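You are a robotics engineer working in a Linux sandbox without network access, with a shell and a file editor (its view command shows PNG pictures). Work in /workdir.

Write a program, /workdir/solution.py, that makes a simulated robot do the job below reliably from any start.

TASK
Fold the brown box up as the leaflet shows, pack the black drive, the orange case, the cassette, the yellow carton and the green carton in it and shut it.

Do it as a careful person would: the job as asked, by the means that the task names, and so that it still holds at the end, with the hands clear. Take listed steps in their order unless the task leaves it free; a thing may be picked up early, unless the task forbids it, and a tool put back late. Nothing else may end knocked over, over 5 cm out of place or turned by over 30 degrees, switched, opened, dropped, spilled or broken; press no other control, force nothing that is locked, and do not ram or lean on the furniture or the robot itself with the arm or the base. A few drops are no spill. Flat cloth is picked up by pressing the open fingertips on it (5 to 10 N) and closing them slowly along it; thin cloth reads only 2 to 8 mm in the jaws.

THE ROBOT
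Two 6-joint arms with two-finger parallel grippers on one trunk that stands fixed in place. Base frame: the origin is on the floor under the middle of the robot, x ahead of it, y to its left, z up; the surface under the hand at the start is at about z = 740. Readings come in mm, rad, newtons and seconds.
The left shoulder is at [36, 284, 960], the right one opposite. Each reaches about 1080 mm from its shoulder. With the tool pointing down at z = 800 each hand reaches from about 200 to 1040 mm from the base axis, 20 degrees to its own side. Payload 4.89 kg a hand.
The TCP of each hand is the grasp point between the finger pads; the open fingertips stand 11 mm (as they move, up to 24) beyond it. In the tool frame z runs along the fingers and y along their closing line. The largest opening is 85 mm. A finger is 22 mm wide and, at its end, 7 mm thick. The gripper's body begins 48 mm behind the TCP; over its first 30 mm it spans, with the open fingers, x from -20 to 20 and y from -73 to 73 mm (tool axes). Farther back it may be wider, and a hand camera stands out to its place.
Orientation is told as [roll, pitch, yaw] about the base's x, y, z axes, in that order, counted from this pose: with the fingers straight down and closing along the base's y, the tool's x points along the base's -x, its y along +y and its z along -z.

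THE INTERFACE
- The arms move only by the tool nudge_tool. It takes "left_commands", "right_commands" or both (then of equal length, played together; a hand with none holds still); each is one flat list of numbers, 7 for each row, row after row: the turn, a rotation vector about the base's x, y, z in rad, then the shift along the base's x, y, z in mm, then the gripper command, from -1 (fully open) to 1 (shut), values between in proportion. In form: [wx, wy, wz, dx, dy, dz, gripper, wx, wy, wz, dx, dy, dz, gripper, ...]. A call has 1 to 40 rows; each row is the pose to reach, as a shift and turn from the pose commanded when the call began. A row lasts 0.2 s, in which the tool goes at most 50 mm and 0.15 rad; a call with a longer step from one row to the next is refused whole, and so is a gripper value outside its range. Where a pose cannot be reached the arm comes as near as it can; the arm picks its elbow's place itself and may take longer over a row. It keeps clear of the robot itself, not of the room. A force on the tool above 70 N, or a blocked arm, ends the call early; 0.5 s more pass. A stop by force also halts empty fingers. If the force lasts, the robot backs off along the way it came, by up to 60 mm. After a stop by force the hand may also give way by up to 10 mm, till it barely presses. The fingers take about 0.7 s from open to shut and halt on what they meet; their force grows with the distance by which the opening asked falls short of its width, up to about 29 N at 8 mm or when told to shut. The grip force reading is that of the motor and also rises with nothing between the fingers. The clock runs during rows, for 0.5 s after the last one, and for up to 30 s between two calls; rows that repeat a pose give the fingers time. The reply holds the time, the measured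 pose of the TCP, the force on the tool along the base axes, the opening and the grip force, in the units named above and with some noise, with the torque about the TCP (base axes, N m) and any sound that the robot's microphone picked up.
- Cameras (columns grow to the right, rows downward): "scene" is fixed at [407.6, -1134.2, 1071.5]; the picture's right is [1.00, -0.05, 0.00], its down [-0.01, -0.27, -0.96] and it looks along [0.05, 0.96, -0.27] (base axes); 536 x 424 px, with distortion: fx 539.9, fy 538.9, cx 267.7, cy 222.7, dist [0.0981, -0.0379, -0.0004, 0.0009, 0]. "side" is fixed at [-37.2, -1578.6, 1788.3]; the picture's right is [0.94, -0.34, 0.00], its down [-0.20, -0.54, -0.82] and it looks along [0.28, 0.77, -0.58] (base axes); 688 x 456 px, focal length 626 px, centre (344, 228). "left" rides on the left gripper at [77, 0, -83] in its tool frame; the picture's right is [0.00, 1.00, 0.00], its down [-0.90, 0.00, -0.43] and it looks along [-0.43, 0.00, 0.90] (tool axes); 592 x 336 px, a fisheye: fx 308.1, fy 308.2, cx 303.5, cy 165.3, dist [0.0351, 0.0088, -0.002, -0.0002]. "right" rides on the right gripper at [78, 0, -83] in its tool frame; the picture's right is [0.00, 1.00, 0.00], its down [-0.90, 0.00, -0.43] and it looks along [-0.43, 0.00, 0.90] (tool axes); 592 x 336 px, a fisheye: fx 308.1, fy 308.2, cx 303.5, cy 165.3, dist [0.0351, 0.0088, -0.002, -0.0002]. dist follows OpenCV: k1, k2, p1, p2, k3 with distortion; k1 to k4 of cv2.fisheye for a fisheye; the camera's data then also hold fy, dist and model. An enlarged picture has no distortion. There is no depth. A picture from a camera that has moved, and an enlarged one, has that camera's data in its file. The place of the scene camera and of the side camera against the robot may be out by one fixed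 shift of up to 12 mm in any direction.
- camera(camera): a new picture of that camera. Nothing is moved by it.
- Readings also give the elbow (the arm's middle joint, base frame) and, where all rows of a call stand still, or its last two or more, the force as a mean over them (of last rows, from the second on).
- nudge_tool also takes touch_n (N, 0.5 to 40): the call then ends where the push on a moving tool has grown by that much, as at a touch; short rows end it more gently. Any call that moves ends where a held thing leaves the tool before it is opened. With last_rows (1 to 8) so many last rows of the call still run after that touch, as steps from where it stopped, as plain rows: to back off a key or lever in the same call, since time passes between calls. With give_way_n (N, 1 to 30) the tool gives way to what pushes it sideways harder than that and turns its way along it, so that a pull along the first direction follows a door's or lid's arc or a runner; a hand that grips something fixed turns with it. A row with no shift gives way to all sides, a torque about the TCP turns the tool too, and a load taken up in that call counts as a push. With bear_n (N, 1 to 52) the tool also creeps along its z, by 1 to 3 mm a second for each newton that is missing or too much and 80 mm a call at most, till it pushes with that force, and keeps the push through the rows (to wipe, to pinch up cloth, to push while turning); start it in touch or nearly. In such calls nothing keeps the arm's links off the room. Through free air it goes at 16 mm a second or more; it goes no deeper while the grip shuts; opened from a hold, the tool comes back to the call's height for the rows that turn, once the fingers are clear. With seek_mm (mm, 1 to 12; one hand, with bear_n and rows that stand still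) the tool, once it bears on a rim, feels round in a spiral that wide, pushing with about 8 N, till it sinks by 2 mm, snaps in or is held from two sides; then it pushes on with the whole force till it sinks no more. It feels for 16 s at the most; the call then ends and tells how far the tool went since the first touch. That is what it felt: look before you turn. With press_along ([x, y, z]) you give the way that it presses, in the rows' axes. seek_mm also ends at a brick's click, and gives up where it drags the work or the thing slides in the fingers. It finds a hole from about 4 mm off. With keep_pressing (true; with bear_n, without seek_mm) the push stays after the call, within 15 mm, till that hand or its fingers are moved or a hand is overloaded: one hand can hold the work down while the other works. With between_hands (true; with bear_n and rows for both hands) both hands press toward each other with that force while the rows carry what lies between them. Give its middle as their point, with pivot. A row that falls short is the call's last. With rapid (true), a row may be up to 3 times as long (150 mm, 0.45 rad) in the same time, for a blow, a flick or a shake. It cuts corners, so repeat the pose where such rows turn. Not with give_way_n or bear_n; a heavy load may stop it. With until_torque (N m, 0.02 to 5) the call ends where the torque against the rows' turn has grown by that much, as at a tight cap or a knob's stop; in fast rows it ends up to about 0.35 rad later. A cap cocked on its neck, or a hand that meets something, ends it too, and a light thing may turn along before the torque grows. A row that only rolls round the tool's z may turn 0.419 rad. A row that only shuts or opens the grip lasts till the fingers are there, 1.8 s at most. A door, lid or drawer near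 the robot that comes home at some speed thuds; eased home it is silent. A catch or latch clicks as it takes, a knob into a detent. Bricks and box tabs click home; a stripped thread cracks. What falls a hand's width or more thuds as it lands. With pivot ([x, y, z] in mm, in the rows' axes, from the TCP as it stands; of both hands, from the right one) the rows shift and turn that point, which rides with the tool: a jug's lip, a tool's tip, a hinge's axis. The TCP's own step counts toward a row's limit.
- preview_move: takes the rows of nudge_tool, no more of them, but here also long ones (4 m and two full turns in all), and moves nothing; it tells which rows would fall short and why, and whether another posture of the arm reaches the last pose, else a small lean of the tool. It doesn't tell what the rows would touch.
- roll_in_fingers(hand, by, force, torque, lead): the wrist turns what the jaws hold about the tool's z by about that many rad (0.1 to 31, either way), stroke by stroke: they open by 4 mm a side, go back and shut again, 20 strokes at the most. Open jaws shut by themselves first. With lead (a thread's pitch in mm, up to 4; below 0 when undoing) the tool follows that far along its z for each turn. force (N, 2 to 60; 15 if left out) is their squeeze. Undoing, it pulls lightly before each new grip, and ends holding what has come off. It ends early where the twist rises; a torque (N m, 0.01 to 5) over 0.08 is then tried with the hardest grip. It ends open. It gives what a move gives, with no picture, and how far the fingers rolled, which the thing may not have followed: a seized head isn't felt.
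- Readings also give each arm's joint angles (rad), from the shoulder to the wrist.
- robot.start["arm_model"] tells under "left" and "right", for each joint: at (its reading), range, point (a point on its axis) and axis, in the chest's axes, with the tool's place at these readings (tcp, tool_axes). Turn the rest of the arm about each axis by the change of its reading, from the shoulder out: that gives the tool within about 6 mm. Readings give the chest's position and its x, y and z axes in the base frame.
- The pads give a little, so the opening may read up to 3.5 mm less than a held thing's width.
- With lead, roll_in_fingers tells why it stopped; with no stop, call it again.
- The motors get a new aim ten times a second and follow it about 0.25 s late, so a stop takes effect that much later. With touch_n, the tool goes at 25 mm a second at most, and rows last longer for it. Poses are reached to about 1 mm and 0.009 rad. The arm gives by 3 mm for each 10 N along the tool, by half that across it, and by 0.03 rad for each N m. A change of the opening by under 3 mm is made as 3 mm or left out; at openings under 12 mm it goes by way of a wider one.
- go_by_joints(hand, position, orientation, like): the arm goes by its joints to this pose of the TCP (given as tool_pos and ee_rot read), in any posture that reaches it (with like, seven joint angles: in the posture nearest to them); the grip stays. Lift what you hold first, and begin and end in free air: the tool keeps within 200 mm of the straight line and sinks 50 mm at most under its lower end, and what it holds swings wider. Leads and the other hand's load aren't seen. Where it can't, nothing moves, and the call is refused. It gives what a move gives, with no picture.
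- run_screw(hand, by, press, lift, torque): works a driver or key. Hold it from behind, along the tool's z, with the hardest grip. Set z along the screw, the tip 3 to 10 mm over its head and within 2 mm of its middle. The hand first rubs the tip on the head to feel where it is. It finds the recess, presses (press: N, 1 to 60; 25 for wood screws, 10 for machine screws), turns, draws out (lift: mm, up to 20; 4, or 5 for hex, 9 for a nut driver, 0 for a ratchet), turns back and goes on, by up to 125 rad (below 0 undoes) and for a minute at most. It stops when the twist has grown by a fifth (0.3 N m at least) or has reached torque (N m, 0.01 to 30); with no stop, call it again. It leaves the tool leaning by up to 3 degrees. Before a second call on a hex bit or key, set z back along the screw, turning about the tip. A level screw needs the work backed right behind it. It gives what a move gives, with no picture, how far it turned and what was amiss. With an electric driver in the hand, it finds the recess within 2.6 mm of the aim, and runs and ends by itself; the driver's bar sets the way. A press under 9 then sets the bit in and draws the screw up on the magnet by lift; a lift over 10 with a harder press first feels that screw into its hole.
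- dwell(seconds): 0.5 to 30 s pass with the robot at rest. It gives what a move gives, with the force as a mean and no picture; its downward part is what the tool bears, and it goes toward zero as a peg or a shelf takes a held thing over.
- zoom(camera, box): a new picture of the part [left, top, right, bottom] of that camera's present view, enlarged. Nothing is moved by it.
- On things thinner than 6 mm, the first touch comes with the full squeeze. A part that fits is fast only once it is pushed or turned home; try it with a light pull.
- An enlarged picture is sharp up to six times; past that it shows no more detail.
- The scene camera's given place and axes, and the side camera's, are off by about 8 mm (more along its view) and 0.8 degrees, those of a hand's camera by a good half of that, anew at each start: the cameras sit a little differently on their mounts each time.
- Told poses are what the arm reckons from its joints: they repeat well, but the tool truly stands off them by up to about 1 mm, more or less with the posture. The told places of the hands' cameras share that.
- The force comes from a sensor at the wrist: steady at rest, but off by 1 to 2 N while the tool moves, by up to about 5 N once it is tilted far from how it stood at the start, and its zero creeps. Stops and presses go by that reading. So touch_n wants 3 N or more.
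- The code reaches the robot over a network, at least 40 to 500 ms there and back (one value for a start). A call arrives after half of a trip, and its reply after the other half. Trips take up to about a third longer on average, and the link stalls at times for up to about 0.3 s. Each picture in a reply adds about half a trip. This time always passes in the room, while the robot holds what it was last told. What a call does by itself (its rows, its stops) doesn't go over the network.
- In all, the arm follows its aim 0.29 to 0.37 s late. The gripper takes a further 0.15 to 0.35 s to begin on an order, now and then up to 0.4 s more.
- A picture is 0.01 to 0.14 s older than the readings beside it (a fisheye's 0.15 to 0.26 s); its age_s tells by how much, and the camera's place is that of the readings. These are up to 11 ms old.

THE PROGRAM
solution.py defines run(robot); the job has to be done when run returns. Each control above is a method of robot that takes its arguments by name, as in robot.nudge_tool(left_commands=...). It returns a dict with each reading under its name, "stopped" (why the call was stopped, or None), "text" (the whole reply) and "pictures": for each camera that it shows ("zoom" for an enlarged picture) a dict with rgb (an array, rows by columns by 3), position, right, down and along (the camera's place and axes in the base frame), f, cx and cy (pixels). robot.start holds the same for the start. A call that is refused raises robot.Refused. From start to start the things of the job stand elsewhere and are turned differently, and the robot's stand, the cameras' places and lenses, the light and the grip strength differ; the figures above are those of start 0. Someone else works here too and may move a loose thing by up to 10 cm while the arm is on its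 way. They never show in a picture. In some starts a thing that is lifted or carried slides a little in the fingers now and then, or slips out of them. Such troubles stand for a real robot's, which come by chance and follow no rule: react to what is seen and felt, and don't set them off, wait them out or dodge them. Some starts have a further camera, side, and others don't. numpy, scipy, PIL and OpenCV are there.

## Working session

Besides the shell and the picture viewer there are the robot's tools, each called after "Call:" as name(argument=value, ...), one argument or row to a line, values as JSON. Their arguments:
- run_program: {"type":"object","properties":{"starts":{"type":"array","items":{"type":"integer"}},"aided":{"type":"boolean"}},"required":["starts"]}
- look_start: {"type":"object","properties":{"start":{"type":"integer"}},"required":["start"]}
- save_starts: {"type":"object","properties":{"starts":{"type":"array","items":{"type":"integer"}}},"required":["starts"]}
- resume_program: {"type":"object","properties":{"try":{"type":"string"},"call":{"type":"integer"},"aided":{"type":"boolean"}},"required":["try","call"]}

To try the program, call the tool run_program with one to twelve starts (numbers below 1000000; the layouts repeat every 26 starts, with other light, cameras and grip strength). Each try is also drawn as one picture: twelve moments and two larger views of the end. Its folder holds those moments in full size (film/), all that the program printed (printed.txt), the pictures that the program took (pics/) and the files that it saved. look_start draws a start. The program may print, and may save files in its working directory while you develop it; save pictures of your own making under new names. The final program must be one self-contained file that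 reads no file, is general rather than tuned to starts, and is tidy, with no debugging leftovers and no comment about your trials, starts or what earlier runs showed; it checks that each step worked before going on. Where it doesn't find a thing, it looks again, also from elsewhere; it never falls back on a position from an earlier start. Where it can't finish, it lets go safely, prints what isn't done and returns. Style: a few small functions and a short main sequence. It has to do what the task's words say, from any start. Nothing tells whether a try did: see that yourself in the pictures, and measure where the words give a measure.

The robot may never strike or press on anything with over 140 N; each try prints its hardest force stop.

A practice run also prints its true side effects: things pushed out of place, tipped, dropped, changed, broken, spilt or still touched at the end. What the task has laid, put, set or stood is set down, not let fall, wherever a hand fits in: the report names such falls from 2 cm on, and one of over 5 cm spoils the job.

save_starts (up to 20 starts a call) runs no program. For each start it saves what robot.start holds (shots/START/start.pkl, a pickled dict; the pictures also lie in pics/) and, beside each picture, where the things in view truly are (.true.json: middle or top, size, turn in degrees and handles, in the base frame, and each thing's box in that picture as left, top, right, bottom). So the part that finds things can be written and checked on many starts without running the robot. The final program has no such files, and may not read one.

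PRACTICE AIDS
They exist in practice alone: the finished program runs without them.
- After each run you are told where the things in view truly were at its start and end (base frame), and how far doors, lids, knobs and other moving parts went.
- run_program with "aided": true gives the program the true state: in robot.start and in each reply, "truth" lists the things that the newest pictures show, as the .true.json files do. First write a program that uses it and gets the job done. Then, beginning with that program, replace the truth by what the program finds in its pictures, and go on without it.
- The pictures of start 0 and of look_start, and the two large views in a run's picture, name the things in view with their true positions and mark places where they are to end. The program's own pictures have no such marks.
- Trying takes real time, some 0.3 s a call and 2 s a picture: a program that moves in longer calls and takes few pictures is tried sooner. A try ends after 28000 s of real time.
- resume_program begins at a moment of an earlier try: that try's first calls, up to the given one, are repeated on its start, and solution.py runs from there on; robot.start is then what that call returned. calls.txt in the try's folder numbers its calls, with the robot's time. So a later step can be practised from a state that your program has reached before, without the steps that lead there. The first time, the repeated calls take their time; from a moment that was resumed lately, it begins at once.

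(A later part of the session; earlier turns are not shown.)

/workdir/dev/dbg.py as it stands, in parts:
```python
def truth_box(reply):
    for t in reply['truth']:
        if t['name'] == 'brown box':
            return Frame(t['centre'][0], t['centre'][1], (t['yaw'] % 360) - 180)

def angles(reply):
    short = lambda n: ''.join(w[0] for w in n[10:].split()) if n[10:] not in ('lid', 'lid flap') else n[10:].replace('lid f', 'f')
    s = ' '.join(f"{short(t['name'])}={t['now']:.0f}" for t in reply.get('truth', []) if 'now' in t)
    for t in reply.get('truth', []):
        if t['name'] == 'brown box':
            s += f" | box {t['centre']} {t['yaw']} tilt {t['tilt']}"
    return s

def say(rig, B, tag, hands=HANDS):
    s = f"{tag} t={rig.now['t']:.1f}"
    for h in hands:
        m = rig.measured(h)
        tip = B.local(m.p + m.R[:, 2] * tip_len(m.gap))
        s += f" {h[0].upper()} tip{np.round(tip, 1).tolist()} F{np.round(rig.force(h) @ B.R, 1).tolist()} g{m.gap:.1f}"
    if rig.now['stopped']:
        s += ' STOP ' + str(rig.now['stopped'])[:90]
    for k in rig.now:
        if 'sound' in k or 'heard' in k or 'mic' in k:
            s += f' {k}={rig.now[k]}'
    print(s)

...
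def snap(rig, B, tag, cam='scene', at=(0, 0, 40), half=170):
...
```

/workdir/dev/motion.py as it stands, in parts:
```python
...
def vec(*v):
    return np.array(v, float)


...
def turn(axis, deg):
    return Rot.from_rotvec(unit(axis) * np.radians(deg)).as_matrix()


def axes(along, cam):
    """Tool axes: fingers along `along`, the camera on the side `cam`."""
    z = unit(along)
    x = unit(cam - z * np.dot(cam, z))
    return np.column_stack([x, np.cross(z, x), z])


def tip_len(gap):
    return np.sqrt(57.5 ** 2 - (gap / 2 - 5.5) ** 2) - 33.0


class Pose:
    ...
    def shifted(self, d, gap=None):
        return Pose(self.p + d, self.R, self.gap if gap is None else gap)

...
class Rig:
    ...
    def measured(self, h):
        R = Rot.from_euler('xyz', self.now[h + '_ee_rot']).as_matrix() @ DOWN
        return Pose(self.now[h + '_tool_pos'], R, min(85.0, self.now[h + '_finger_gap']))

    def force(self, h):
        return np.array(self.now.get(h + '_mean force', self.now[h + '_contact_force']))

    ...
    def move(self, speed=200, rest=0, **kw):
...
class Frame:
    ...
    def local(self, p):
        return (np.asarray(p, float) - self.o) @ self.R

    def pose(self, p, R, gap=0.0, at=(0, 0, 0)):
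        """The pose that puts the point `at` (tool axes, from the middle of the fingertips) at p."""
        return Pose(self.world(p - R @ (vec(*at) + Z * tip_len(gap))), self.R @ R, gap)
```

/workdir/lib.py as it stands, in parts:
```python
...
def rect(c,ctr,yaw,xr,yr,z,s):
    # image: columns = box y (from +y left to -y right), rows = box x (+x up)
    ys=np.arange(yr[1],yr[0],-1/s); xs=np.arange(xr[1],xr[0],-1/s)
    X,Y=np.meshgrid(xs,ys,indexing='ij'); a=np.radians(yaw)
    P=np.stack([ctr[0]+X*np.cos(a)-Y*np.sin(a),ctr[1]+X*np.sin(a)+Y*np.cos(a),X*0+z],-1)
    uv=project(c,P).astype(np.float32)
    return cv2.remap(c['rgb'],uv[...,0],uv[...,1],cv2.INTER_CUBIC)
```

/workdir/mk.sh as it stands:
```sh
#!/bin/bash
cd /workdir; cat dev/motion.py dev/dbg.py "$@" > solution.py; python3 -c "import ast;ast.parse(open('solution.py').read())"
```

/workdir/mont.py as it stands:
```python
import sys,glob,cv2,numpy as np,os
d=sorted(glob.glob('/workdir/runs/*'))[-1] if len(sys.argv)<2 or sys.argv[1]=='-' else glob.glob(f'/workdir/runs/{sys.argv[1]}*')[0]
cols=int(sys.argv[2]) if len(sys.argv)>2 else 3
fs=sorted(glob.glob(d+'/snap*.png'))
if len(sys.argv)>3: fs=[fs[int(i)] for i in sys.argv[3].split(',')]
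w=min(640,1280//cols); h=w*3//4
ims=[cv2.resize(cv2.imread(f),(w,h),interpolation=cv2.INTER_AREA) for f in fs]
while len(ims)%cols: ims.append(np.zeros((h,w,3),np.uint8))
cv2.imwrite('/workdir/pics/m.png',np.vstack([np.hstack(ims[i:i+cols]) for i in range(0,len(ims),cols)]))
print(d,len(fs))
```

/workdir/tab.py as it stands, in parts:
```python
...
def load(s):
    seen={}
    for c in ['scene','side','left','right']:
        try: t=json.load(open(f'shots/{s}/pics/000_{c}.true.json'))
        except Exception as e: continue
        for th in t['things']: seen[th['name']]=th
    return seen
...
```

View /workdir/pics/m.png

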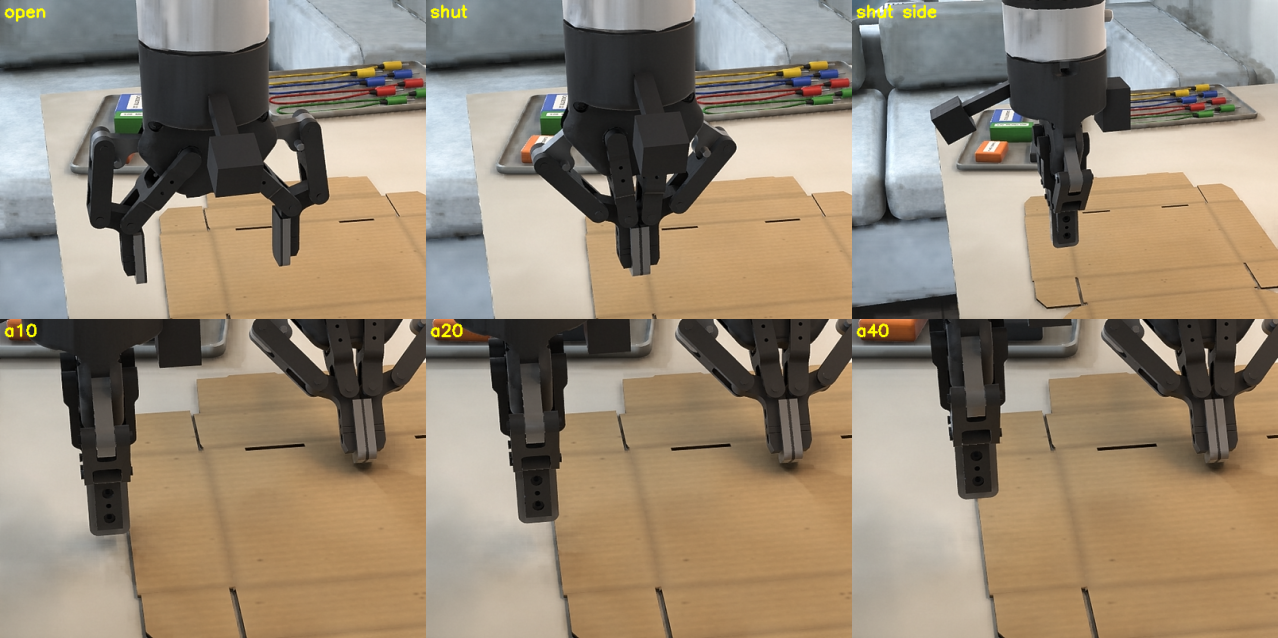

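```bash
cd /workdir; cat >> dev/dbg.py <<'E'
import builtins
_log = open('log.txt', 'w')
def print(*a, **k):
    builtins.print(*a, file=_log, **k); _log.flush()
E
cat > show.sh <<'E'
#!/bin/bash
cd /workdir; d=$(ls -d runs/* | tail -1); cat $d/log.txt; tail -5 $d/printed.txt; ls $d/snap01.png >/dev/null 2>&1 && python3 mont.py - "$@"
E
chmod +x show.sh
cat > dev/e1.py <<'E'
def run(robot):
    rig = Rig(robot); B = truth_box(robot.start); W = Frame(0,0,0)
    RL = axes(turn(X,-35) @ -Z, Y)
    RR = axes(-Z, -X)
    rig.move(right=[B.pose(vec(-155,-20,200), RR, at=(-11,0,0))], left=[B.pose(vec(0,40,200), RL)])
    rig.move(left=[B.pose(vec(0,40,14), RL)])
    say(rig,B,'above')
    r = rig.move(left=[rig.aim['left']], bear_n=15, press_along=[0,0,-1], keep_pressing=True, rest=2); say(rig,B,'bear'); print(r['text'][-400:])
    rig.move(right=[B.pose(vec(-155,-20,4), RR, at=(-11,0,0))]); say(rig,B,'above')
    rig.move(right=[B.pose(vec(-155,-20,-3), RR, at=(-11,0,0))], touch_n=4, speed=3); say(rig,B,'touch')
    m = rig.measured('right'); z0 = B.local(m.p)[2] - tip_len(0)
    rig.move(right=[B.pose(vec(-155,-20,z0+0.8), RR, at=(-11,0,0))], rest=2); say(rig,B,'up')
    for x in (-150,-148,-147,-146,-145,-144):
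        rig.move(right=[B.pose(vec(x,-20,z0+0.8), RR, at=(-11,0,0))], rest=2); say(rig,B,f'x{x}')
        if rig.force('right')@B.R[:,0] < -4: break
    r0 = -x-96.5
    for a in (5,10,20,30,40):
        p = vec(-96.5-r0*np.cos(np.radians(a)),-20,z0+0.8+r0*np.sin(np.radians(a)))
        rig.move(right=[B.pose(p, RR, at=(-11,0,0))], rest=2, speed=40); say(rig,B,f'a{a}')
        if a in (10,20,40): snap(rig,B,f'a{a}',at=(-100,0,30),half=120)
E
./mk.sh dev/e1.py
```

```text
(no output)
```

Call:
run_program(
  starts=[7],
  aided=true,
)

```text
start 7: the program ran to its end; ended at 32 s after 19 calls; force stops 0; side effects: rushes box is still touched; picture: runs/006_start7/film.png
truly, at the start (base frame, mm): brown box middle [567.0, -146.0, 741.0], turned 175.0 degrees; black drive middle [492.0, 161.0, 752.0], turned 169.0 degrees; brown box inside top [567.0, -147.0, 743.0], turned 175.0 degrees; orange case middle [409.0, 170.0, 752.0], turned 161.0 degrees; cassette middle [451.0, 314.0, 752.0], turned 168.0 degrees; yellow carton middle [531.0, 294.0, 757.0], turned 162.0 degrees; green carton middle [449.0, 236.0, 757.0], turned -102.0 degrees; brown box left side middle [689.0, -156.0, 741.0], turned to 0.0 degrees (shut 90.0, open 0.0); brown box left front ear middle [699.0, -44.0, 741.0], turned to -0.0 degrees (shut 90.0, open 0.0); brown box front wall middle [577.0, -34.0, 741.0], turned to -0.0 degrees (shut 90.0, open 0.0); brown box wall top middle [580.0, -5.0, 741.0], turned to -0.0 degrees (shut 90.0, open 0.0); brown box inner wall middle [582.0, 23.0, 741.0], turned to -0.0 degrees (shut 90.0, open 0.0); rushes tray middle [470.0, 237.0, 745.0], turned 166.0 degrees; brown box left back ear middle [679.0, -268.0, 741.0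], turned to 0.0 degrees (shut 90.0, open 0.0); brown box back wall middle [558.0, -257.0, 741.0], turned to -0.0 degrees (shut 90.0, open 0.0); brown box right side middle [446.0, -135.0, 741.0], turned to 0.0 degrees (shut 90.0, open 0.0)
truly, at the end (base frame, mm): brown box middle [569.0, -146.0, 741.0], turned 175.0 degrees; black drive middle [492.0, 161.0, 752.0], turned 169.0 degrees; brown box inside top [569.0, -148.0, 743.0], turned 175.0 degrees; orange case middle [409.0, 170.0, 752.0], turned 161.0 degrees; cassette middle [451.0, 314.0, 752.0], turned 168.0 degrees; yellow carton middle [531.0, 294.0, 757.0], turned 162.0 degrees; green carton middle [449.0, 236.0, 757.0], turned -102.0 degrees; brown box right side middle [447.0, -136.0, 742.0], turned to 0.4 degrees (shut 90.0, open 0.0); brown box front wall middle [578.0, -34.0, 741.0], turned to 0.0 degrees (shut 90.0, open 0.0); brown box wall top middle [580.0, -5.0, 742.0], turned to -0.0 degrees (shut 90.0, open 0.0); brown box right back ear middle [438.0, -247.0, 742.0], turned to 0.0 degrees (shut 90.0, open 0.0); brown box inner wall middle [583.0, 23.0, 742.0], turned to -0.0 degrees (shut 90.0, open 0.0); brown box left side middle [690.0, -156.0, 741.0], turned to 0.0 degrees (shut 90.0, open 0.0); brown box right front ear middle [456.0, -24.0, 742.0], turned to 0.0 degrees (shut 90.0, open 0.0); brown box left front ear middle [700.0, -44.0, 742.0], turned to 0.0 degrees (shut 90.0, open 0.0); brown box back wall middle [559.0, -258.0, 741.0], turned to 0.0 degrees (shut 90.0, open 0.0)
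truly, parts that move: brown box left side turns from 90 (shut) to 0 (open) degrees: 0 at the start, 0 to 0 on the way, 0 at the end; brown box left front ear turns from 90 (shut) to 0 (open) degrees: -0 at the start, -0 to -0 on the way, 0 at the end; brown box front wall turns from 90 (shut) to 0 (open) degrees: -0 at the start, -0 to -0 on the way, 0 at the end; brown box wall top turns from 90 (shut) to 0 (open) degrees: -0 at the start, -0 to -0 on the way, -0 at the end; brown box inner wall turns from 90 (shut) to 0 (open) degrees: -0 at the start, -0 to -0 on the way, -0 at the end; brown box left back ear turns from 90 (shut) to 0 (open) degrees: 0 at the start, 0 to 0 on the way, 0 at the end; brown box back wall turns from 90 (shut) to 0 (open) degrees: -0 at the start, -0 to -0 on the way, 0 at the end; brown box right side turns from 90 (shut) to 0 (open) degrees: 0 at the start, 0 to 3.7 on the way, 0.4 at the end
```

```bash
cd /workdir; ./show.sh
```

```text
above t=5.5 L tip[0.2, 39.9, 14.5] F[0.6, -0.6, -1.2] g0.0 R tip[-166.1, -20.1, 199.6] F[-0.2, 0.3, -0.3] g0.0
bear t=7.0 L tip[0.2, 39.9, 8.9] F[-2.9, 0.1, 11.7] g0.0 R tip[-166.4, -20.2, 200.0] F[-0.1, 0.1, -0.2] g0.0

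right_mean force: [-0.09, 0.12, -0.15]
right_moment: [-0.01, 0.01, 0.02]
right_finger_gap: 0.0
right_grip_force: 29.9
right_joint angles: [0.354, -0.091, 0.0, 2.131, 2.046, 1.573, 0.438]
right_elbow: [21.0, -427.0, 1383.0]
left joints allow a turn about the tool's z of: [1.745, -4.189]
chest position: [-0.5, 0.0, 960.0]
chest axes: [[1.0, 0.0, 0.0005], [0.0, 1.0, -0.0001], [-0.0005, 0.0001, 1.0]]
above t=8.9 L tip[0.3, 39.8, 8.9] F[-3.8, -1.1, 15.3] g0.0 R tip[-166.2, -20.0, 4.2] F[-0.5, -0.1, 0.5] g0.0
touch t=12.4 L tip[0.4, 39.8, 8.9] F[-3.5, -0.5, 14.8] g0.0 R tip[-166.6, -20.2, -0.8] F[0.0, -0.1, 0.1] g0.0 STOP stopped in row 12 (right hand): the force on the tool changed by as much as was asked; the
up t=13.9 L tip[0.4, 39.8, 9.0] F[-3.5, -0.5, 14.9] g0.0 R tip[-166.0, -20.3, -0.6] F[-0.3, 0.1, 0.0] g0.0
x-150 t=15.4 L tip[0.4, 39.8, 9.0] F[-3.4, -0.5, 15.0] g0.0 R tip[-160.9, -19.9, -0.3] F[-0.6, -0.0, -0.1] g0.0
x-148 t=16.9 L tip[0.4, 39.8, 9.0] F[-3.4, -0.6, 14.9] g0.0 R tip[-159.3, -20.3, 0.1] F[-0.4, -0.1, -0.1] g0.0
x-147 t=18.5 L tip[0.4, 39.8, 9.0] F[-3.3, -0.6, 14.9] g0.0 R tip[-157.7, -19.6, 0.2] F[-1.1, 0.2, -0.1] g0.0
x-146 t=20.0 L tip[0.4, 39.9, 9.0] F[-3.1, -0.6, 14.8] g0.0 R tip[-157.7, -19.6, 0.2] F[-3.0, 0.6, -0.1] g0.0
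x-145 t=21.5 L tip[0.8, 39.8, 8.7] F[-1.6, -1.0, 14.2] g0.0 R tip[-156.9, -20.2, 0.1] F[-5.0, 0.6, 0.6] g0.0
a5 t=23.1 L tip[1.0, 39.7, 8.7] F[-0.3, -1.5, 13.8] g0.0 R tip[-156.7, -20.5, 3.4] F[-4.3, 0.9, -1.4] g0.0
a10 t=24.6 L tip[1.0, 39.7, 8.6] F[-0.9, -1.2, 15.3] g0.0 R tip[-154.9, -20.0, 8.8] F[-2.2, -0.3, -0.9] g0.0
  snap a10 rs=0 fw=0 wt=-0 rbe=0 iw=-0 ls=0 rfe=0 lfe=0 bw=0 | box [569.0, -146.0, 741.0] 175.0 tilt 0
a20 t=26.8 L tip[1.0, 39.7, 8.7] F[-0.9, -1.4, 14.2] g0.0 R tip[-152.7, -19.5, 16.7] F[-0.3, -0.1, -0.3] g0.0
  snap a20 rs=0 fw=0 wt=-0 rbe=0 iw=-0 ls=0 rfe=0 lfe=0 bw=0 | box [569.0, -146.0, 741.0] 175.0 tilt 0
a30 t=29.2 L tip[1.0, 39.7, 8.7] F[-0.9, -1.4, 14.2] g0.0 R tip[-149.1, -20.1, 24.2] F[-0.4, 0.1, -0.4] g0.0
a40 t=30.9 L tip[1.0, 39.7, 8.7] F[-0.9, -1.4, 14.2] g0.0 R tip[-144.4, -20.1, 30.7] F[-0.2, -0.1, -0.1] g0.0
  snap a40 rs=0 fw=0 wt=-0 rbe=0 iw=-0 ls=0 rfe=0 lfe=0 bw=0 | box [569.0, -146.0, 741.0] 175.0 tilt 0
/workdir/runs/006_start7 3
```

```bash
cd /workdir; cat > dev/e1.py <<'E'
def run(robot):
    rig = Rig(robot); B = truth_box(robot.start); W = Frame(0,0,0)
    RL = axes(turn(X,-35) @ -Z, Y)
    RR = axes(-Z, -X)
    P = lambda x,z: B.pose(vec(x,0,z), RR, at=(-11,0,0))
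    rig.move(right=[P(-155,200)], left=[B.pose(vec(0,20,200), RL)])
    rig.move(left=[B.pose(vec(0,20,14), RL)])
    r = rig.move(left=[rig.aim['left']], bear_n=30, press_along=[0,0,-1], keep_pressing=True, rest=2); say(rig,B,'bear')
    rig.move(right=[P(-153,2)]); say(rig,B,'above')
    rig.move(right=[P(-153,-3)], touch_n=4, speed=3); say(rig,B,'touch')
    m = rig.measured('right'); z0 = B.local(m.p)[2] - tip_len(0)
    rig.move(right=[P(-152,z0+0.5)], rest=2); say(rig,B,'up')
    rig.move(right=[rig.aim['right']], bear_n=10, press_along=B.R[:,0].tolist(), rest=2); say(rig,B,'push')
    for i in range(6):
        rig.move(right=[rig.aim['right'].shifted(Z*2.5)], bear_n=10, press_along=B.R[:,0].tolist(), speed=10, rest=1); say(rig,B,f'lift{i}')
        snap(rig,B,f'l{i}',at=(-100,0,30),half=80)
E
./mk.sh dev/e1.py
```

```text
(no output)
```

Call:
run_program(
  starts=[7],
  aided=true,
)

```text
start 7: the program ran to its end; ended at 28 s after 19 calls; force stops 0; side effects: rushes box is still touched; picture: runs/007_start7/film.png
truly, at the start (base frame, mm): brown box middle [567.0, -146.0, 741.0], turned 175.0 degrees; black drive middle [492.0, 161.0, 752.0], turned 169.0 degrees; brown box inside top [567.0, -147.0, 743.0], turned 175.0 degrees; orange case middle [409.0, 170.0, 752.0], turned 161.0 degrees; cassette middle [451.0, 314.0, 752.0], turned 168.0 degrees; yellow carton middle [531.0, 294.0, 757.0], turned 162.0 degrees; green carton middle [449.0, 236.0, 757.0], turned -102.0 degrees; brown box left side middle [689.0, -156.0, 741.0], turned to 0.0 degrees (shut 90.0, open 0.0); brown box left front ear middle [699.0, -44.0, 741.0], turned to -0.0 degrees (shut 90.0, open 0.0); brown box front wall middle [577.0, -34.0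, 741.0], turned to -0.0 degrees (shut 90.0, open 0.0); brown box wall top middle [580.0, -5.0, 741.0], turned to -0.0 degrees (shut 90.0, open 0.0); brown box inner wall middle [582.0, 23.0, 741.0], turned to -0.0 degrees (shut 90.0, open 0.0); rushes tray middle [470.0, 237.0, 745.0], turned 166.0 degrees; brown box left back ear middle [679.0, -268.0, 741.0], turned to 0.0 degrees (shut 90.0, open 0.0); brown box back wall middle [558.0, -257.0, 741.0], turned to -0.0 degrees (shut 90.0, open 0.0); brown box right side middle [446.0, -135.0, 741.0], turned to 0.0 degrees (shut 90.0, open 0.0)
truly, at the end (base frame, mm): brown box middle [570.0, -146.0, 741.0], turned 175.0 degrees; black drive middle [492.0, 161.0, 752.0], turned 169.0 degrees; brown box inside top [570.0, -148.0, 743.0], turned 175.0 degrees; orange case middle [409.0, 170.0, 752.0], turned 161.0 degrees; cassette middle [451.0, 314.0, 752.0], turned 168.0 degrees; yellow carton middle [531.0, 294.0, 757.0], turned 162.0 degrees; green carton middle [449.0, 236.0, 757.0], turned -102.0 degrees; brown box right side middle [448.0, -136.0, 741.0], turned to 0.0 degrees (shut 90.0, open 0.0); brown box front wall middle [580.0, -34.0, 741.0], turned to 0.0 degrees (shut 90.0, open 0.0); brown box wall top middle [582.0, -5.0, 742.0], turned to -0.0 degrees (shut 90.0, open 0.0); brown box right front ear middle [458.0, -24.0, 742.0], turned to 0.0 degrees (shut 90.0, open 0.0); brown box right back ear middle [439.0, -247.0, 741.0], turned to 0.0 degrees (shut 90.0, open 0.0); brown box left side middle [692.0, -156.0, 741.0], turned to 0.0 degrees (shut 90.0, open 0.0); brown box inner wall middle [584.0, 23.0, 742.0], turned to -0.0 degrees (shut 90.0, open 0.0); brown box left front ear middle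 [701.0, -44.0, 742.0], turned to 0.0 degrees (shut 90.0, open 0.0); brown box back wall middle [561.0, -258.0, 741.0], turned to 0.0 degrees (shut 90.0, open 0.0)
truly, parts that move: brown box left side turns from 90 (shut) to 0 (open) degrees: 0 at the start, 0 to 0 on the way, 0 at the end; brown box left front ear turns from 90 (shut) to 0 (open) degrees: -0 at the start, -0 to -0 on the way, 0 at the end; brown box front wall turns from 90 (shut) to 0 (open) degrees: -0 at the start, -0 to -0 on the way, 0 at the end; brown box wall top turns from 90 (shut) to 0 (open) degrees: -0 at the start, -0 to -0 on the way, -0 at the end; brown box inner wall turns from 90 (shut) to 0 (open) degrees: -0 at the start, -0 to -0 on the way, -0 at the end; brown box left back ear turns from 90 (shut) to 0 (open) degrees: 0 at the start, 0 to 0 on the way, 0 at the end; brown box back wall turns from 90 (shut) to 0 (open) degrees: -0 at the start, -0 to -0 on the way, 0 at the end; brown box right side turns from 90 (shut) to 0 (open) degrees: 0 at the start, 0 to 10.2 on the way, 0 at the end
```

```bash
cd /workdir; ./show.sh
```

```text
bear t=7.0 L tip[-0.0, 19.9, 8.6] F[-3.1, -0.7, 12.3] g0.0 R tip[-166.7, -0.3, 200.1] F[0.1, 0.1, -0.3] g0.0
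above t=9.8 L tip[0.0, 19.9, 8.6] F[-7.5, 1.0, 30.6] g0.0 R tip[-163.5, 0.2, 2.0] F[-0.6, -0.3, 0.4] g0.0
touch t=12.1 L tip[0.1, 19.8, 8.6] F[-7.4, 0.8, 30.5] g0.0 R tip[-164.1, 0.2, -1.0] F[-0.5, 0.3, 1.1] g0.0 STOP stopped in row 7 (right hand): the force on the tool changed by as much as was asked; the 
up t=13.6 L tip[0.2, 19.8, 8.6] F[-7.3, 0.7, 30.5] g0.0 R tip[-162.7, -0.2, -0.6] F[-0.1, 0.2, 0.1] g0.0
push t=15.2 L tip[0.4, 19.6, 8.6] F[-6.5, 0.4, 30.2] g0.0 R tip[-157.2, -0.3, -0.6] F[-4.2, 0.4, 0.8] g0.0
lift0 t=16.7 L tip[0.9, 19.6, 8.6] F[-4.3, 0.2, 29.9] g0.0 R tip[-156.5, -0.1, 0.5] F[-8.4, -1.2, -1.1] g0.0
  snap l0 rs=1 fw=0 wt=-0 rbe=0 rfe=0 ls=0 iw=-0 lfe=0 bw=0 | box [569.0, -146.0, 741.0] 175.0 tilt 0
lift1 t=18.8 L tip[1.4, 19.6, 8.8] F[-3.9, -0.0, 29.9] g0.0 R tip[-156.0, -0.3, 3.6] F[-8.2, -0.9, -1.7] g0.0
  snap l1 rs=5 fw=0 wt=-0 rbe=0 rfe=0 ls=0 iw=-0 lfe=0 bw=0 | box [569.0, -146.0, 741.0] 175.0 tilt 0
lift2 t=20.9 L tip[1.9, 19.5, 8.8] F[-3.2, 0.1, 29.7] g0.0 R tip[-155.2, -0.5, 5.5] F[-7.3, -0.6, -2.1] g0.0
  snap l2 rs=7 fw=0 wt=-0 rbe=0 rfe=0 ls=0 iw=-0 lfe=0 bw=0 | box [570.0, -146.0, 741.0] 175.0 tilt 0
lift3 t=22.9 L tip[2.0, 19.6, 8.5] F[-2.1, 0.1, 29.3] g0.0 R tip[-154.7, -0.5, 8.0] F[-7.8, -0.5, -2.2] g0.0
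  snap l3 rs=10 fw=0 wt=-0 rbe=0 rfe=0 ls=0 iw=-0 lfe=0 bw=0 | box [570.0, -146.0, 741.0] 175.0 tilt 0
lift4 t=25.0 L tip[2.2, 19.6, 8.5] F[-1.5, -0.2, 29.4] g0.0 R tip[-154.3, -0.3, 10.5] F[-8.2, -0.0, -1.6] g0.0
  snap l4 rs=0 fw=0 wt=-0 rfe=0 rbe=0 ls=0 iw=-0 lfe=0 bw=0 | box [570.0, -146.0, 741.0] 175.0 tilt 0
lift5 t=27.0 L tip[2.2, 19.6, 8.5] F[-1.9, -0.2, 29.7] g0.0 R tip[-142.3, -0.3, 15.0] F[-0.5, -0.3, -0.2] g0.0
  snap l5 rs=0 fw=0 wt=-0 rfe=0 rbe=0 ls=0 iw=-0 lfe=0 bw=0 | box [570.0, -146.0, 741.0] 175.0 tilt 0
/workdir/runs/007_start7 6
```

```bash
cd /workdir; cat > dev/e1.py <<'E'
def run(robot):
    rig = Rig(robot); B = truth_box(robot.start); W = Frame(0,0,0)
    RL = axes(turn(X,-35) @ -Z, Y)
    RR = turn(Y,-3) @ axes(-Z, -Y)
    print(RR.round(2))
    s = -np.sign(RR[0,1])
    P = lambda x,z,g=85: B.pose(vec(x,-20,z), RR, g, at=(0,s*g/2,0))
    rig.move(right=[P(-153,200)], left=[B.pose(vec(30,40,200), RL)])
    rig.move(left=[B.pose(vec(30,40,14), RL)])
    r = rig.move(left=[rig.aim['left']], bear_n=30, press_along=[0,0,-1], keep_pressing=True, rest=2); say(rig,B,'bear')
    rig.move(right=[P(-153,2)]); say(rig,B,'above')
    rig.move(right=[P(-153,-3)], touch_n=4, speed=3); say(rig,B,'touch')
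    rig.move(right=[rig.aim['right'].shifted(Z*0.3)], bear_n=12, press_along=B.R[:,0].tolist(), rest=4); say(rig,B,'push')
    a0 = rig.aim['right']
    arc = lambda a: a0.shifted(B.R @ vec(51*(1-np.cos(np.radians(a))),0,51*np.sin(np.radians(a))))
    rig.move(right=[arc(a) for a in range(5,46,5)], speed=30); say(rig,B,'arc')
    snap(rig,B,'arc',at=(-100,0,30),half=100)
    for a in (40,35,30,20):
        rig.move(right=[arc(a).shifted(B.R@X*-(45-a)*.5)], speed=30, rest=2); say(rig,B,f'back{a}')
    snap(rig,B,'back',at=(-100,0,30),half=100)
    robot.dwell(seconds=20)
    snap(rig,B,'wait',at=(-100,0,30),half=100)
E
./mk.sh dev/e1.py
```

```text
(no output)
```

Call:
run_program(
  starts=[7],
  aided=true,
)

```text
start 7: the program ran to its end; ended at 45 s after 15 calls; force stops 0; side effects: rushes box is still touched; picture: runs/008_start7/film.png
truly, at the start (base frame, mm): brown box middle [567.0, -146.0, 741.0], turned 175.0 degrees; black drive middle [492.0, 161.0, 752.0], turned 169.0 degrees; brown box inside top [567.0, -147.0, 743.0], turned 175.0 degrees; orange case middle [409.0, 170.0, 752.0], turned 161.0 degrees; cassette middle [451.0, 314.0, 752.0], turned 168.0 degrees; yellow carton middle [531.0, 294.0, 757.0], turned 162.0 degrees; green carton middle [449.0, 236.0, 757.0], turned -102.0 degrees; brown box left side middle [689.0, -156.0, 741.0], turned to 0.0 degrees (shut 90.0, open 0.0); brown box left front ear middle [699.0, -44.0, 741.0], turned to -0.0 degrees (shut 90.0, open 0.0); brown box front wall middle [577.0, -34.0, 741.0], turned to -0.0 degrees (shut 90.0, open 0.0); brown box wall top middle [580.0, -5.0, 741.0], turned to -0.0 degrees (shut 90.0, open 0.0); brown box inner wall middle [582.0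, 23.0, 741.0], turned to -0.0 degrees (shut 90.0, open 0.0); rushes tray middle [470.0, 237.0, 745.0], turned 166.0 degrees; brown box left back ear middle [679.0, -268.0, 741.0], turned to 0.0 degrees (shut 90.0, open 0.0); brown box back wall middle [558.0, -257.0, 741.0], turned to -0.0 degrees (shut 90.0, open 0.0); brown box right side middle [446.0, -135.0, 741.0], turned to 0.0 degrees (shut 90.0, open 0.0)
truly, at the end (base frame, mm): brown box middle [570.0, -146.0, 741.0], turned 175.0 degrees; black drive middle [492.0, 161.0, 752.0], turned 169.0 degrees; brown box inside top [570.0, -148.0, 743.0], turned 175.0 degrees; orange case middle [409.0, 170.0, 752.0], turned 161.0 degrees; cassette middle [451.0, 314.0, 752.0], turned 168.0 degrees; yellow carton middle [531.0, 294.0, 757.0], turned 162.0 degrees; green carton middle [449.0, 236.0, 757.0], turned -102.0 degrees; brown box right side middle [448.0, -137.0, 743.0], turned to 2.8 degrees (shut 90.0, open 0.0); brown box front wall middle [579.0, -35.0, 742.0], turned to 0.1 degrees (shut 90.0, open 0.0); brown box wall top middle [581.0, -6.0, 742.0], turned to -0.0 degrees (shut 90.0, open 0.0); brown box right back ear middle [440.0, -248.0, 743.0], turned to 0.0 degrees (shut 90.0, open 0.0); brown box left side middle [692.0, -156.0, 742.0], turned to 0.1 degrees (shut 90.0, open 0.0); brown box left front ear middle [701.0, -44.0, 742.0], turned to 0.0 degrees (shut 90.0, open 0.0); brown box inner wall middle [584.0, 23.0, 742.0], turned to -0.0 degrees (shut 90.0, open 0.0); brown box right front ear middle [458.0, -25.0, 743.0], turned to 0.0 degrees (shut 90.0, open 0.0); brown box back wall middle [561.0, -258.0, 741.0], turned to 0.0 degrees (shut 90.0, open 0.0)
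truly, parts that move: brown box left side turns from 90 (shut) to 0 (open) degrees: 0 at the start, 0 to 0.1 on the way, 0.1 at the end; brown box left front ear turns from 90 (shut) to 0 (open) degrees: -0 at the start, -0 to -0 on the way, 0 at the end; brown box front wall turns from 90 (shut) to 0 (open) degrees: -0 at the start, -0 to 0.1 on the way, 0.1 at the end; brown box wall top turns from 90 (shut) to 0 (open) degrees: -0 at the start, -0 to -0 on the way, -0 at the end; brown box inner wall turns from 90 (shut) to 0 (open) degrees: -0 at the start, -0 to -0 on the way, -0 at the end; brown box left back ear turns from 90 (shut) to 0 (open) degrees: 0 at the start, 0 to 0.4 on the way, 0.4 at the end; brown box back wall turns from 90 (shut) to 0 (open) degrees: -0 at the start, -0 to -0 on the way, 0 at the end; brown box right side turns from 90 (shut) to 0 (open) degrees: 0 at the start, 0 to 2.8 on the way, 2.8 at the end
```

```bash
cd /workdir; ./show.sh
```

```text
[[ 0.   -1.    0.05]
 [-1.    0.    0.  ]
 [ 0.   -0.05 -1.  ]]
bear t=6.9 L tip[30.1, 40.1, 8.8] F[-3.4, 0.5, 12.7] g0.0 R tip[-111.2, -19.8, 201.9] F[0.1, -0.1, -0.3] g85.0
above t=8.8 L tip[30.3, 40.1, 8.8] F[-8.7, 0.9, 31.5] g0.0 R tip[-111.2, -20.0, 4.5] F[-0.4, -0.0, -0.2] g85.0
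touch t=11.3 L tip[30.2, 40.1, 8.8] F[-7.3, 1.2, 30.3] g0.0 R tip[-111.5, -20.1, 1.9] F[-0.3, -0.3, 0.4] g85.0 STOP stopped in row 8 (right hand): the force on the tool changed by as much as was asked; the 
push t=13.3 L tip[31.9, 40.0, 8.6] F[-5.2, 0.8, 30.0] g0.0 R tip[-101.9, -20.6, 1.4] F[-5.4, -0.4, 0.8] g85.0
arc t=16.0 L tip[32.3, 39.9, 8.6] F[-1.9, 0.3, 29.3] g0.0 R tip[-84.2, -20.5, 38.3] F[-0.2, -0.1, -0.7] g85.0
  snap arc rs=3 fw=0 wt=-0 rbe=0 ls=0 lfe=0 iw=-0 bw=0 rfe=0 | box [570.0, -146.0, 741.0] 175.0 tilt 0
back40 t=18.2 L tip[32.3, 39.9, 8.6] F[-2.0, 0.4, 29.5] g0.0 R tip[-89.2, -19.7, 34.8] F[0.1, -0.0, 0.0] g85.0
back35 t=19.9 L tip[32.3, 39.9, 8.6] F[-2.0, 0.4, 29.6] g0.0 R tip[-94.6, -20.0, 31.5] F[-0.0, -0.0, 0.1] g85.0
back30 t=21.6 L tip[32.3, 39.9, 8.6] F[-1.9, 0.3, 29.5] g0.0 R tip[-99.7, -20.3, 27.2] F[0.0, -0.1, -0.1] g85.0
back20 t=23.4 L tip[32.3, 39.9, 8.6] F[-1.8, 0.3, 29.6] g0.0 R tip[-108.3, -19.8, 19.4] F[0.0, -0.1, 0.0] g85.0
  snap back rs=3 fw=0 wt=-0 rbe=0 ls=0 lfe=0 iw=-0 rfe=0 bw=0 | box [570.0, -146.0, 741.0] 175.0 tilt 0
  snap wait rs=3 fw=0 wt=-0 rbe=0 ls=0 lfe=0 iw=-0 rfe=0 bw=0 | box [570.0, -146.0, 741.0] 175.0 tilt 0
/workdir/runs/008_start7 3
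```

View /workdir/pics/m.png

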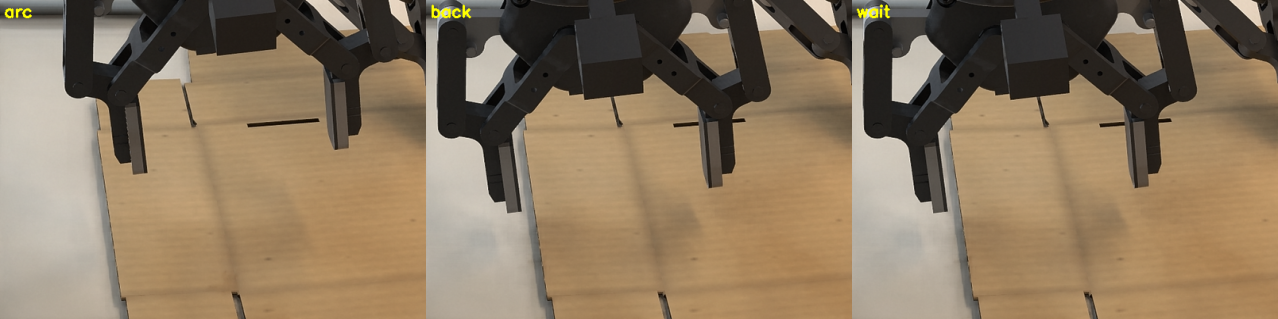

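```bash
cd /workdir; python3 - <<'E'
s=open('dev/dbg.py').read()
s=s.replace("""    if rig.now['stopped']:""","""    s += ' ' + angles(rig.now, True)
    if rig.now['stopped']:""").replace("def angles(reply):","def angles(reply, brief=False):").replace("if 'now' in t)","if 'now' in t and not (brief and abs(t['now']) < .5))").replace("if t['name'] == 'brown box':\n            s +=","if t['name'] == 'brown box' and not brief:\n            s +=").replace("[:90]","[15:75]")
open('dev/dbg.py','w').write(s)
E
cat > dev/e1.py <<'E'
def run(robot):
    rig = Rig(robot); B = truth_box(robot.start); W = Frame(0,0,0)
    RL = axes(turn(X,-35) @ -Z, Y)
    RR = turn(Y,-3) @ axes(-Z, -Y)
    s = -np.sign(RR[0,1])
    P = lambda x,z,g=85: B.pose(vec(x,-20,z), RR, g, at=(0,s*g/2,0))
    rig.move(right=[P(-153,200)], left=[B.pose(vec(30,40,200), RL)])
    rig.move(left=[B.pose(vec(30,40,14), RL)])
    r = rig.move(left=[rig.aim['left']], bear_n=35, press_along=[0,0,-1], keep_pressing=True, rest=2); say(rig,B,'bear')
    rig.move(right=[P(-153,2)]); say(rig,B,'above')
    snap(rig,B,'above',at=(-100,0,30),half=100)
    rig.move(right=[P(-153,-3)], touch_n=4, speed=3); say(rig,B,'touch')
    rig.move(right=[rig.aim['right'].shifted(Z*0.2)], bear_n=14, press_along=B.R[:,0].tolist(), rest=12); say(rig,B,'push')
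    a0 = rig.aim['right']
    arc = lambda a: a0.shifted(B.R @ vec(51*(1-np.cos(np.radians(a))),0,51*np.sin(np.radians(a))))
    for a in range(6,49,6):
        rig.move(right=[arc(a-3),arc(a)], speed=30); say(rig,B,f'arc{a}',['right'])
    snap(rig,B,'arc',at=(-100,0,30),half=100)
    for a in (40,35,30,20):
        rig.move(right=[arc(a).shifted(B.R@X*-(48-a)*.5)], speed=30, rest=2); say(rig,B,f'back{a}',['right'])
    robot.dwell(seconds=20)
    snap(rig,B,'wait',at=(-100,0,30),half=100)
E
./mk.sh dev/e1.py
```

```text
(no output)
```

Call:
run_program(
  starts=[7],
  aided=true,
)

```text
start 7: the program ran to its end; ended at 55 s after 22 calls; force stops 0; side effects: rushes box is still touched; picture: runs/009_start7/film.png
truly, at the start (base frame, mm): brown box middle [567.0, -146.0, 741.0], turned 175.0 degrees; black drive middle [492.0, 161.0, 752.0], turned 169.0 degrees; brown box inside top [567.0, -147.0, 743.0], turned 175.0 degrees; orange case middle [409.0, 170.0, 752.0], turned 161.0 degrees; cassette middle [451.0, 314.0, 752.0], turned 168.0 degrees; yellow carton middle [531.0, 294.0, 757.0], turned 162.0 degrees; green carton middle [449.0, 236.0, 757.0], turned -102.0 degrees; brown box left side middle [689.0, -156.0, 741.0], turned to 0.0 degrees (shut 90.0, open 0.0); brown box left front ear middle [699.0, -44.0, 741.0], turned to -0.0 degrees (shut 90.0, open 0.0); brown box front wall middle [577.0, -34.0, 741.0], turned to -0.0 degrees (shut 90.0, open 0.0); brown box wall top middle [580.0, -5.0, 741.0], turned to -0.0 degrees (shut 90.0, open 0.0); brown box inner wall middle [582.0, 23.0, 741.0], turned to -0.0 degrees (shut 90.0, open 0.0); rushes tray middle [470.0, 237.0, 745.0], turned 166.0 degrees; brown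 box left back ear middle [679.0, -268.0, 741.0], turned to 0.0 degrees (shut 90.0, open 0.0); brown box back wall middle [558.0, -257.0, 741.0], turned to -0.0 degrees (shut 90.0, open 0.0); brown box right side middle [446.0, -135.0, 741.0], turned to 0.0 degrees (shut 90.0, open 0.0)
truly, at the end (base frame, mm): brown box middle [571.0, -146.0, 741.0], turned 175.0 degrees; black drive middle [492.0, 161.0, 752.0], turned 169.0 degrees; brown box inside top [571.0, -148.0, 743.0], turned 175.0 degrees; orange case middle [409.0, 170.0, 752.0], turned 161.0 degrees; cassette middle [451.0, 314.0, 752.0], turned 168.0 degrees; yellow carton middle [531.0, 294.0, 757.0], turned 162.0 degrees; green carton middle [449.0, 236.0, 757.0], turned -102.0 degrees; brown box right side middle [451.0, -137.0, 751.0], turned to 20.7 degrees (shut 90.0, open 0.0); brown box front wall middle [580.0, -34.0, 742.0], turned to 0.1 degrees (shut 90.0, open 0.0); brown box wall top middle [583.0, -6.0, 742.0], turned to -0.0 degrees (shut 90.0, open 0.0); brown box right back ear middle [442.0, -248.0, 750.0], turned to 0.0 degrees (shut 90.0, open 0.0); brown box left side middle [693.0, -156.0, 741.0], turned to 0.1 degrees (shut 90.0, open 0.0); brown box left front ear middle [702.0, -44.0, 742.0], turned to 0.0 degrees (shut 90.0, open 0.0); brown box inner wall middle [585.0, 23.0, 742.0], turned to -0.0 degrees (shut 90.0, open 0.0); brown box right front ear middle [460.0, -25.0, 751.0], turned to 0.0 degrees (shut 90.0, open 0.0); brown box back wall middle [562.0, -258.0, 741.0], turned to 0.0 degrees (shut 90.0, open 0.0)
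truly, parts that move: brown box left side turns from 90 (shut) to 0 (open) degrees: 0 at the start, 0 to 0.1 on the way, 0.1 at the end; brown box left front ear turns from 90 (shut) to 0 (open) degrees: -0 at the start, -0 to -0 on the way, 0 at the end; brown box front wall turns from 90 (shut) to 0 (open) degrees: -0 at the start, -0 to 0.1 on the way, 0.1 at the end; brown box wall top turns from 90 (shut) to 0 (open) degrees: -0 at the start, -0 to -0 on the way, -0 at the end; brown box inner wall turns from 90 (shut) to 0 (open) degrees: -0 at the start, -0 to -0 on the way, -0 at the end; brown box left back ear turns from 90 (shut) to 0 (open) degrees: 0 at the start, 0 to 0.4 on the way, 0.4 at the end; brown box back wall turns from 90 (shut) to 0 (open) degrees: -0 at the start, -0 to -0 on the way, 0 at the end; brown box right side turns from 90 (shut) to 0 (open) degrees: 0 at the start, 0 to 47.6 on the way, 20.7 at the end
```

```bash
cd /workdir; ./show.sh
```

```text
bear t=6.9 L tip[30.1, 40.1, 8.8] F[-3.6, 0.6, 13.4] g0.0 R tip[-111.1, -20.0, 202.2] F[0.1, -0.1, -0.3] g85.0 
above t=8.8 L tip[30.2, 40.1, 8.7] F[-9.4, 1.4, 35.5] g0.0 R tip[-111.2, -19.8, 5.1] F[-0.5, -0.2, 0.0] g85.0 
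  snap above rs=0 fw=0 rbe=0 wt=-0 ls=0 lfe=0 iw=-0 rfe=0 bw=0 | box [568.0, -146.0, 741.0] 175.0 tilt 0
touch t=12.0 L tip[30.3, 40.1, 8.7] F[-8.6, 1.8, 34.9] g0.0 R tip[-111.0, -20.4, 2.0] F[-0.4, 0.1, 0.4] g85.0  STOP 9 (right hand): the force on the tool changed by as much as 
push t=15.5 L tip[32.5, 40.0, 8.5] F[-4.2, 1.3, 33.9] g0.0 R tip[-101.0, -20.7, 1.7] F[-10.9, -2.4, 1.9] g85.0 
arc6 t=16.9 R tip[-100.3, -21.0, 5.8] F[-12.8, -3.4, -0.7] g85.0 rs=4
arc12 t=18.2 R tip[-99.2, -21.0, 10.4] F[-12.7, -3.0, -1.2] g85.0 rs=10
arc18 t=19.6 R tip[-97.8, -21.2, 16.1] F[-11.1, -3.3, -1.8] g85.0 rs=16
arc24 t=20.9 R tip[-95.8, -21.2, 20.7] F[-11.8, -2.7, -1.1] g85.0 rs=22
arc30 t=22.2 R tip[-93.1, -21.0, 26.4] F[-9.8, -4.0, -0.6] g85.0 rs=29
arc36 t=23.6 R tip[-90.0, -21.0, 31.1] F[-10.8, -3.2, 1.2] g85.0 rs=35
arc42 t=24.9 R tip[-86.6, -20.8, 35.2] F[-9.6, -3.2, 1.9] g85.0 rs=41
arc48 t=26.2 R tip[-82.3, -20.5, 39.7] F[-8.3, -0.7, 2.1] g85.0 rs=48
  snap arc rs=48 fw=0 wt=-0 rbe=0 ls=0 lfe=0 iw=-0 bw=0 rfe=0 | box [571.0, -146.0, 741.0] 175.0 tilt 0
back40 t=28.6 R tip[-88.5, -19.6, 34.7] F[-0.4, 0.1, 0.1] g85.0 rs=21
back35 t=30.3 R tip[-93.5, -19.9, 31.1] F[-0.1, -0.1, -0.1] g85.0 rs=21
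back30 t=32.0 R tip[-98.3, -20.0, 26.9] F[0.0, 0.1, 0.1] g85.0 rs=21
back20 t=33.7 R tip[-107.5, -19.7, 19.0] F[-0.2, -0.1, 0.3] g85.0 rs=21
  snap wait rs=21 fw=0 wt=-0 rbe=0 ls=0 lfe=0 iw=-0 rfe=0 bw=0 | box [571.0, -146.0, 741.0] 175.0 tilt 0
/workdir/runs/009_start7 3
```

```bash
cd /workdir; python3 -c "
from lib import *
from tab import load
import pickle
ims=[]
for s in range(26):
    d=pickle.load(open(f'shots/{s}/start.pkl','rb')); t=load(s); b=t['brown box']
    im=rect(d['pictures']['side'],b['centre'],0,(-330,430),(-480,560),741,0.245)
    cv2.putText(im,str(s),(3,14),0,0.5,(255,255,0),2); ims.append(im)
    if 'box leaflet' in t:
        l=t['box leaflet']; a=np.radians(l['yaw']); u=np.array([np.cos(a),np.sin(a)]); v=np.array([-u[1],u[0]])
        ya=np.radians(b['yaw']+180); R=np.array([[np.cos(ya),np.sin(ya)],[-np.sin(ya),np.cos(ya)]])
        print(s,[ (R@(np.array(l['centre'][:2])+k*210*u-96.5*v-b['centre'][:2])).round() for k in (-1,1)])
while len(ims)%5: ims.append(ims[0]*0)
cv2.imwrite('pics/a.png',np.vstack([np.hstack(ims[i:i+5]) for i in range(0,len(ims),5)])[:,:,::-1])
"
```

```text
0 [array([190.,  83.]), array([ 394., -285.])]
1 [array([244.,  75.]), array([ 178., -340.])]
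5 [array([223.,   3.]), array([ 122., -405.])]
6 [array([177., 247.]), array([ 286., -158.])]
9 [array([313., -12.]), array([ 129., -389.])]
15 [array([237.,  19.]), array([ 171., -396.])]
17 [array([225., -62.]), array([  82., -457.])]
19 [array([203.,  96.]), array([ 188., -324.])]
20 [array([202.,  39.]), array([ 172., -380.])]
24 [array([198., 161.]), array([ 376., -220.])]
```

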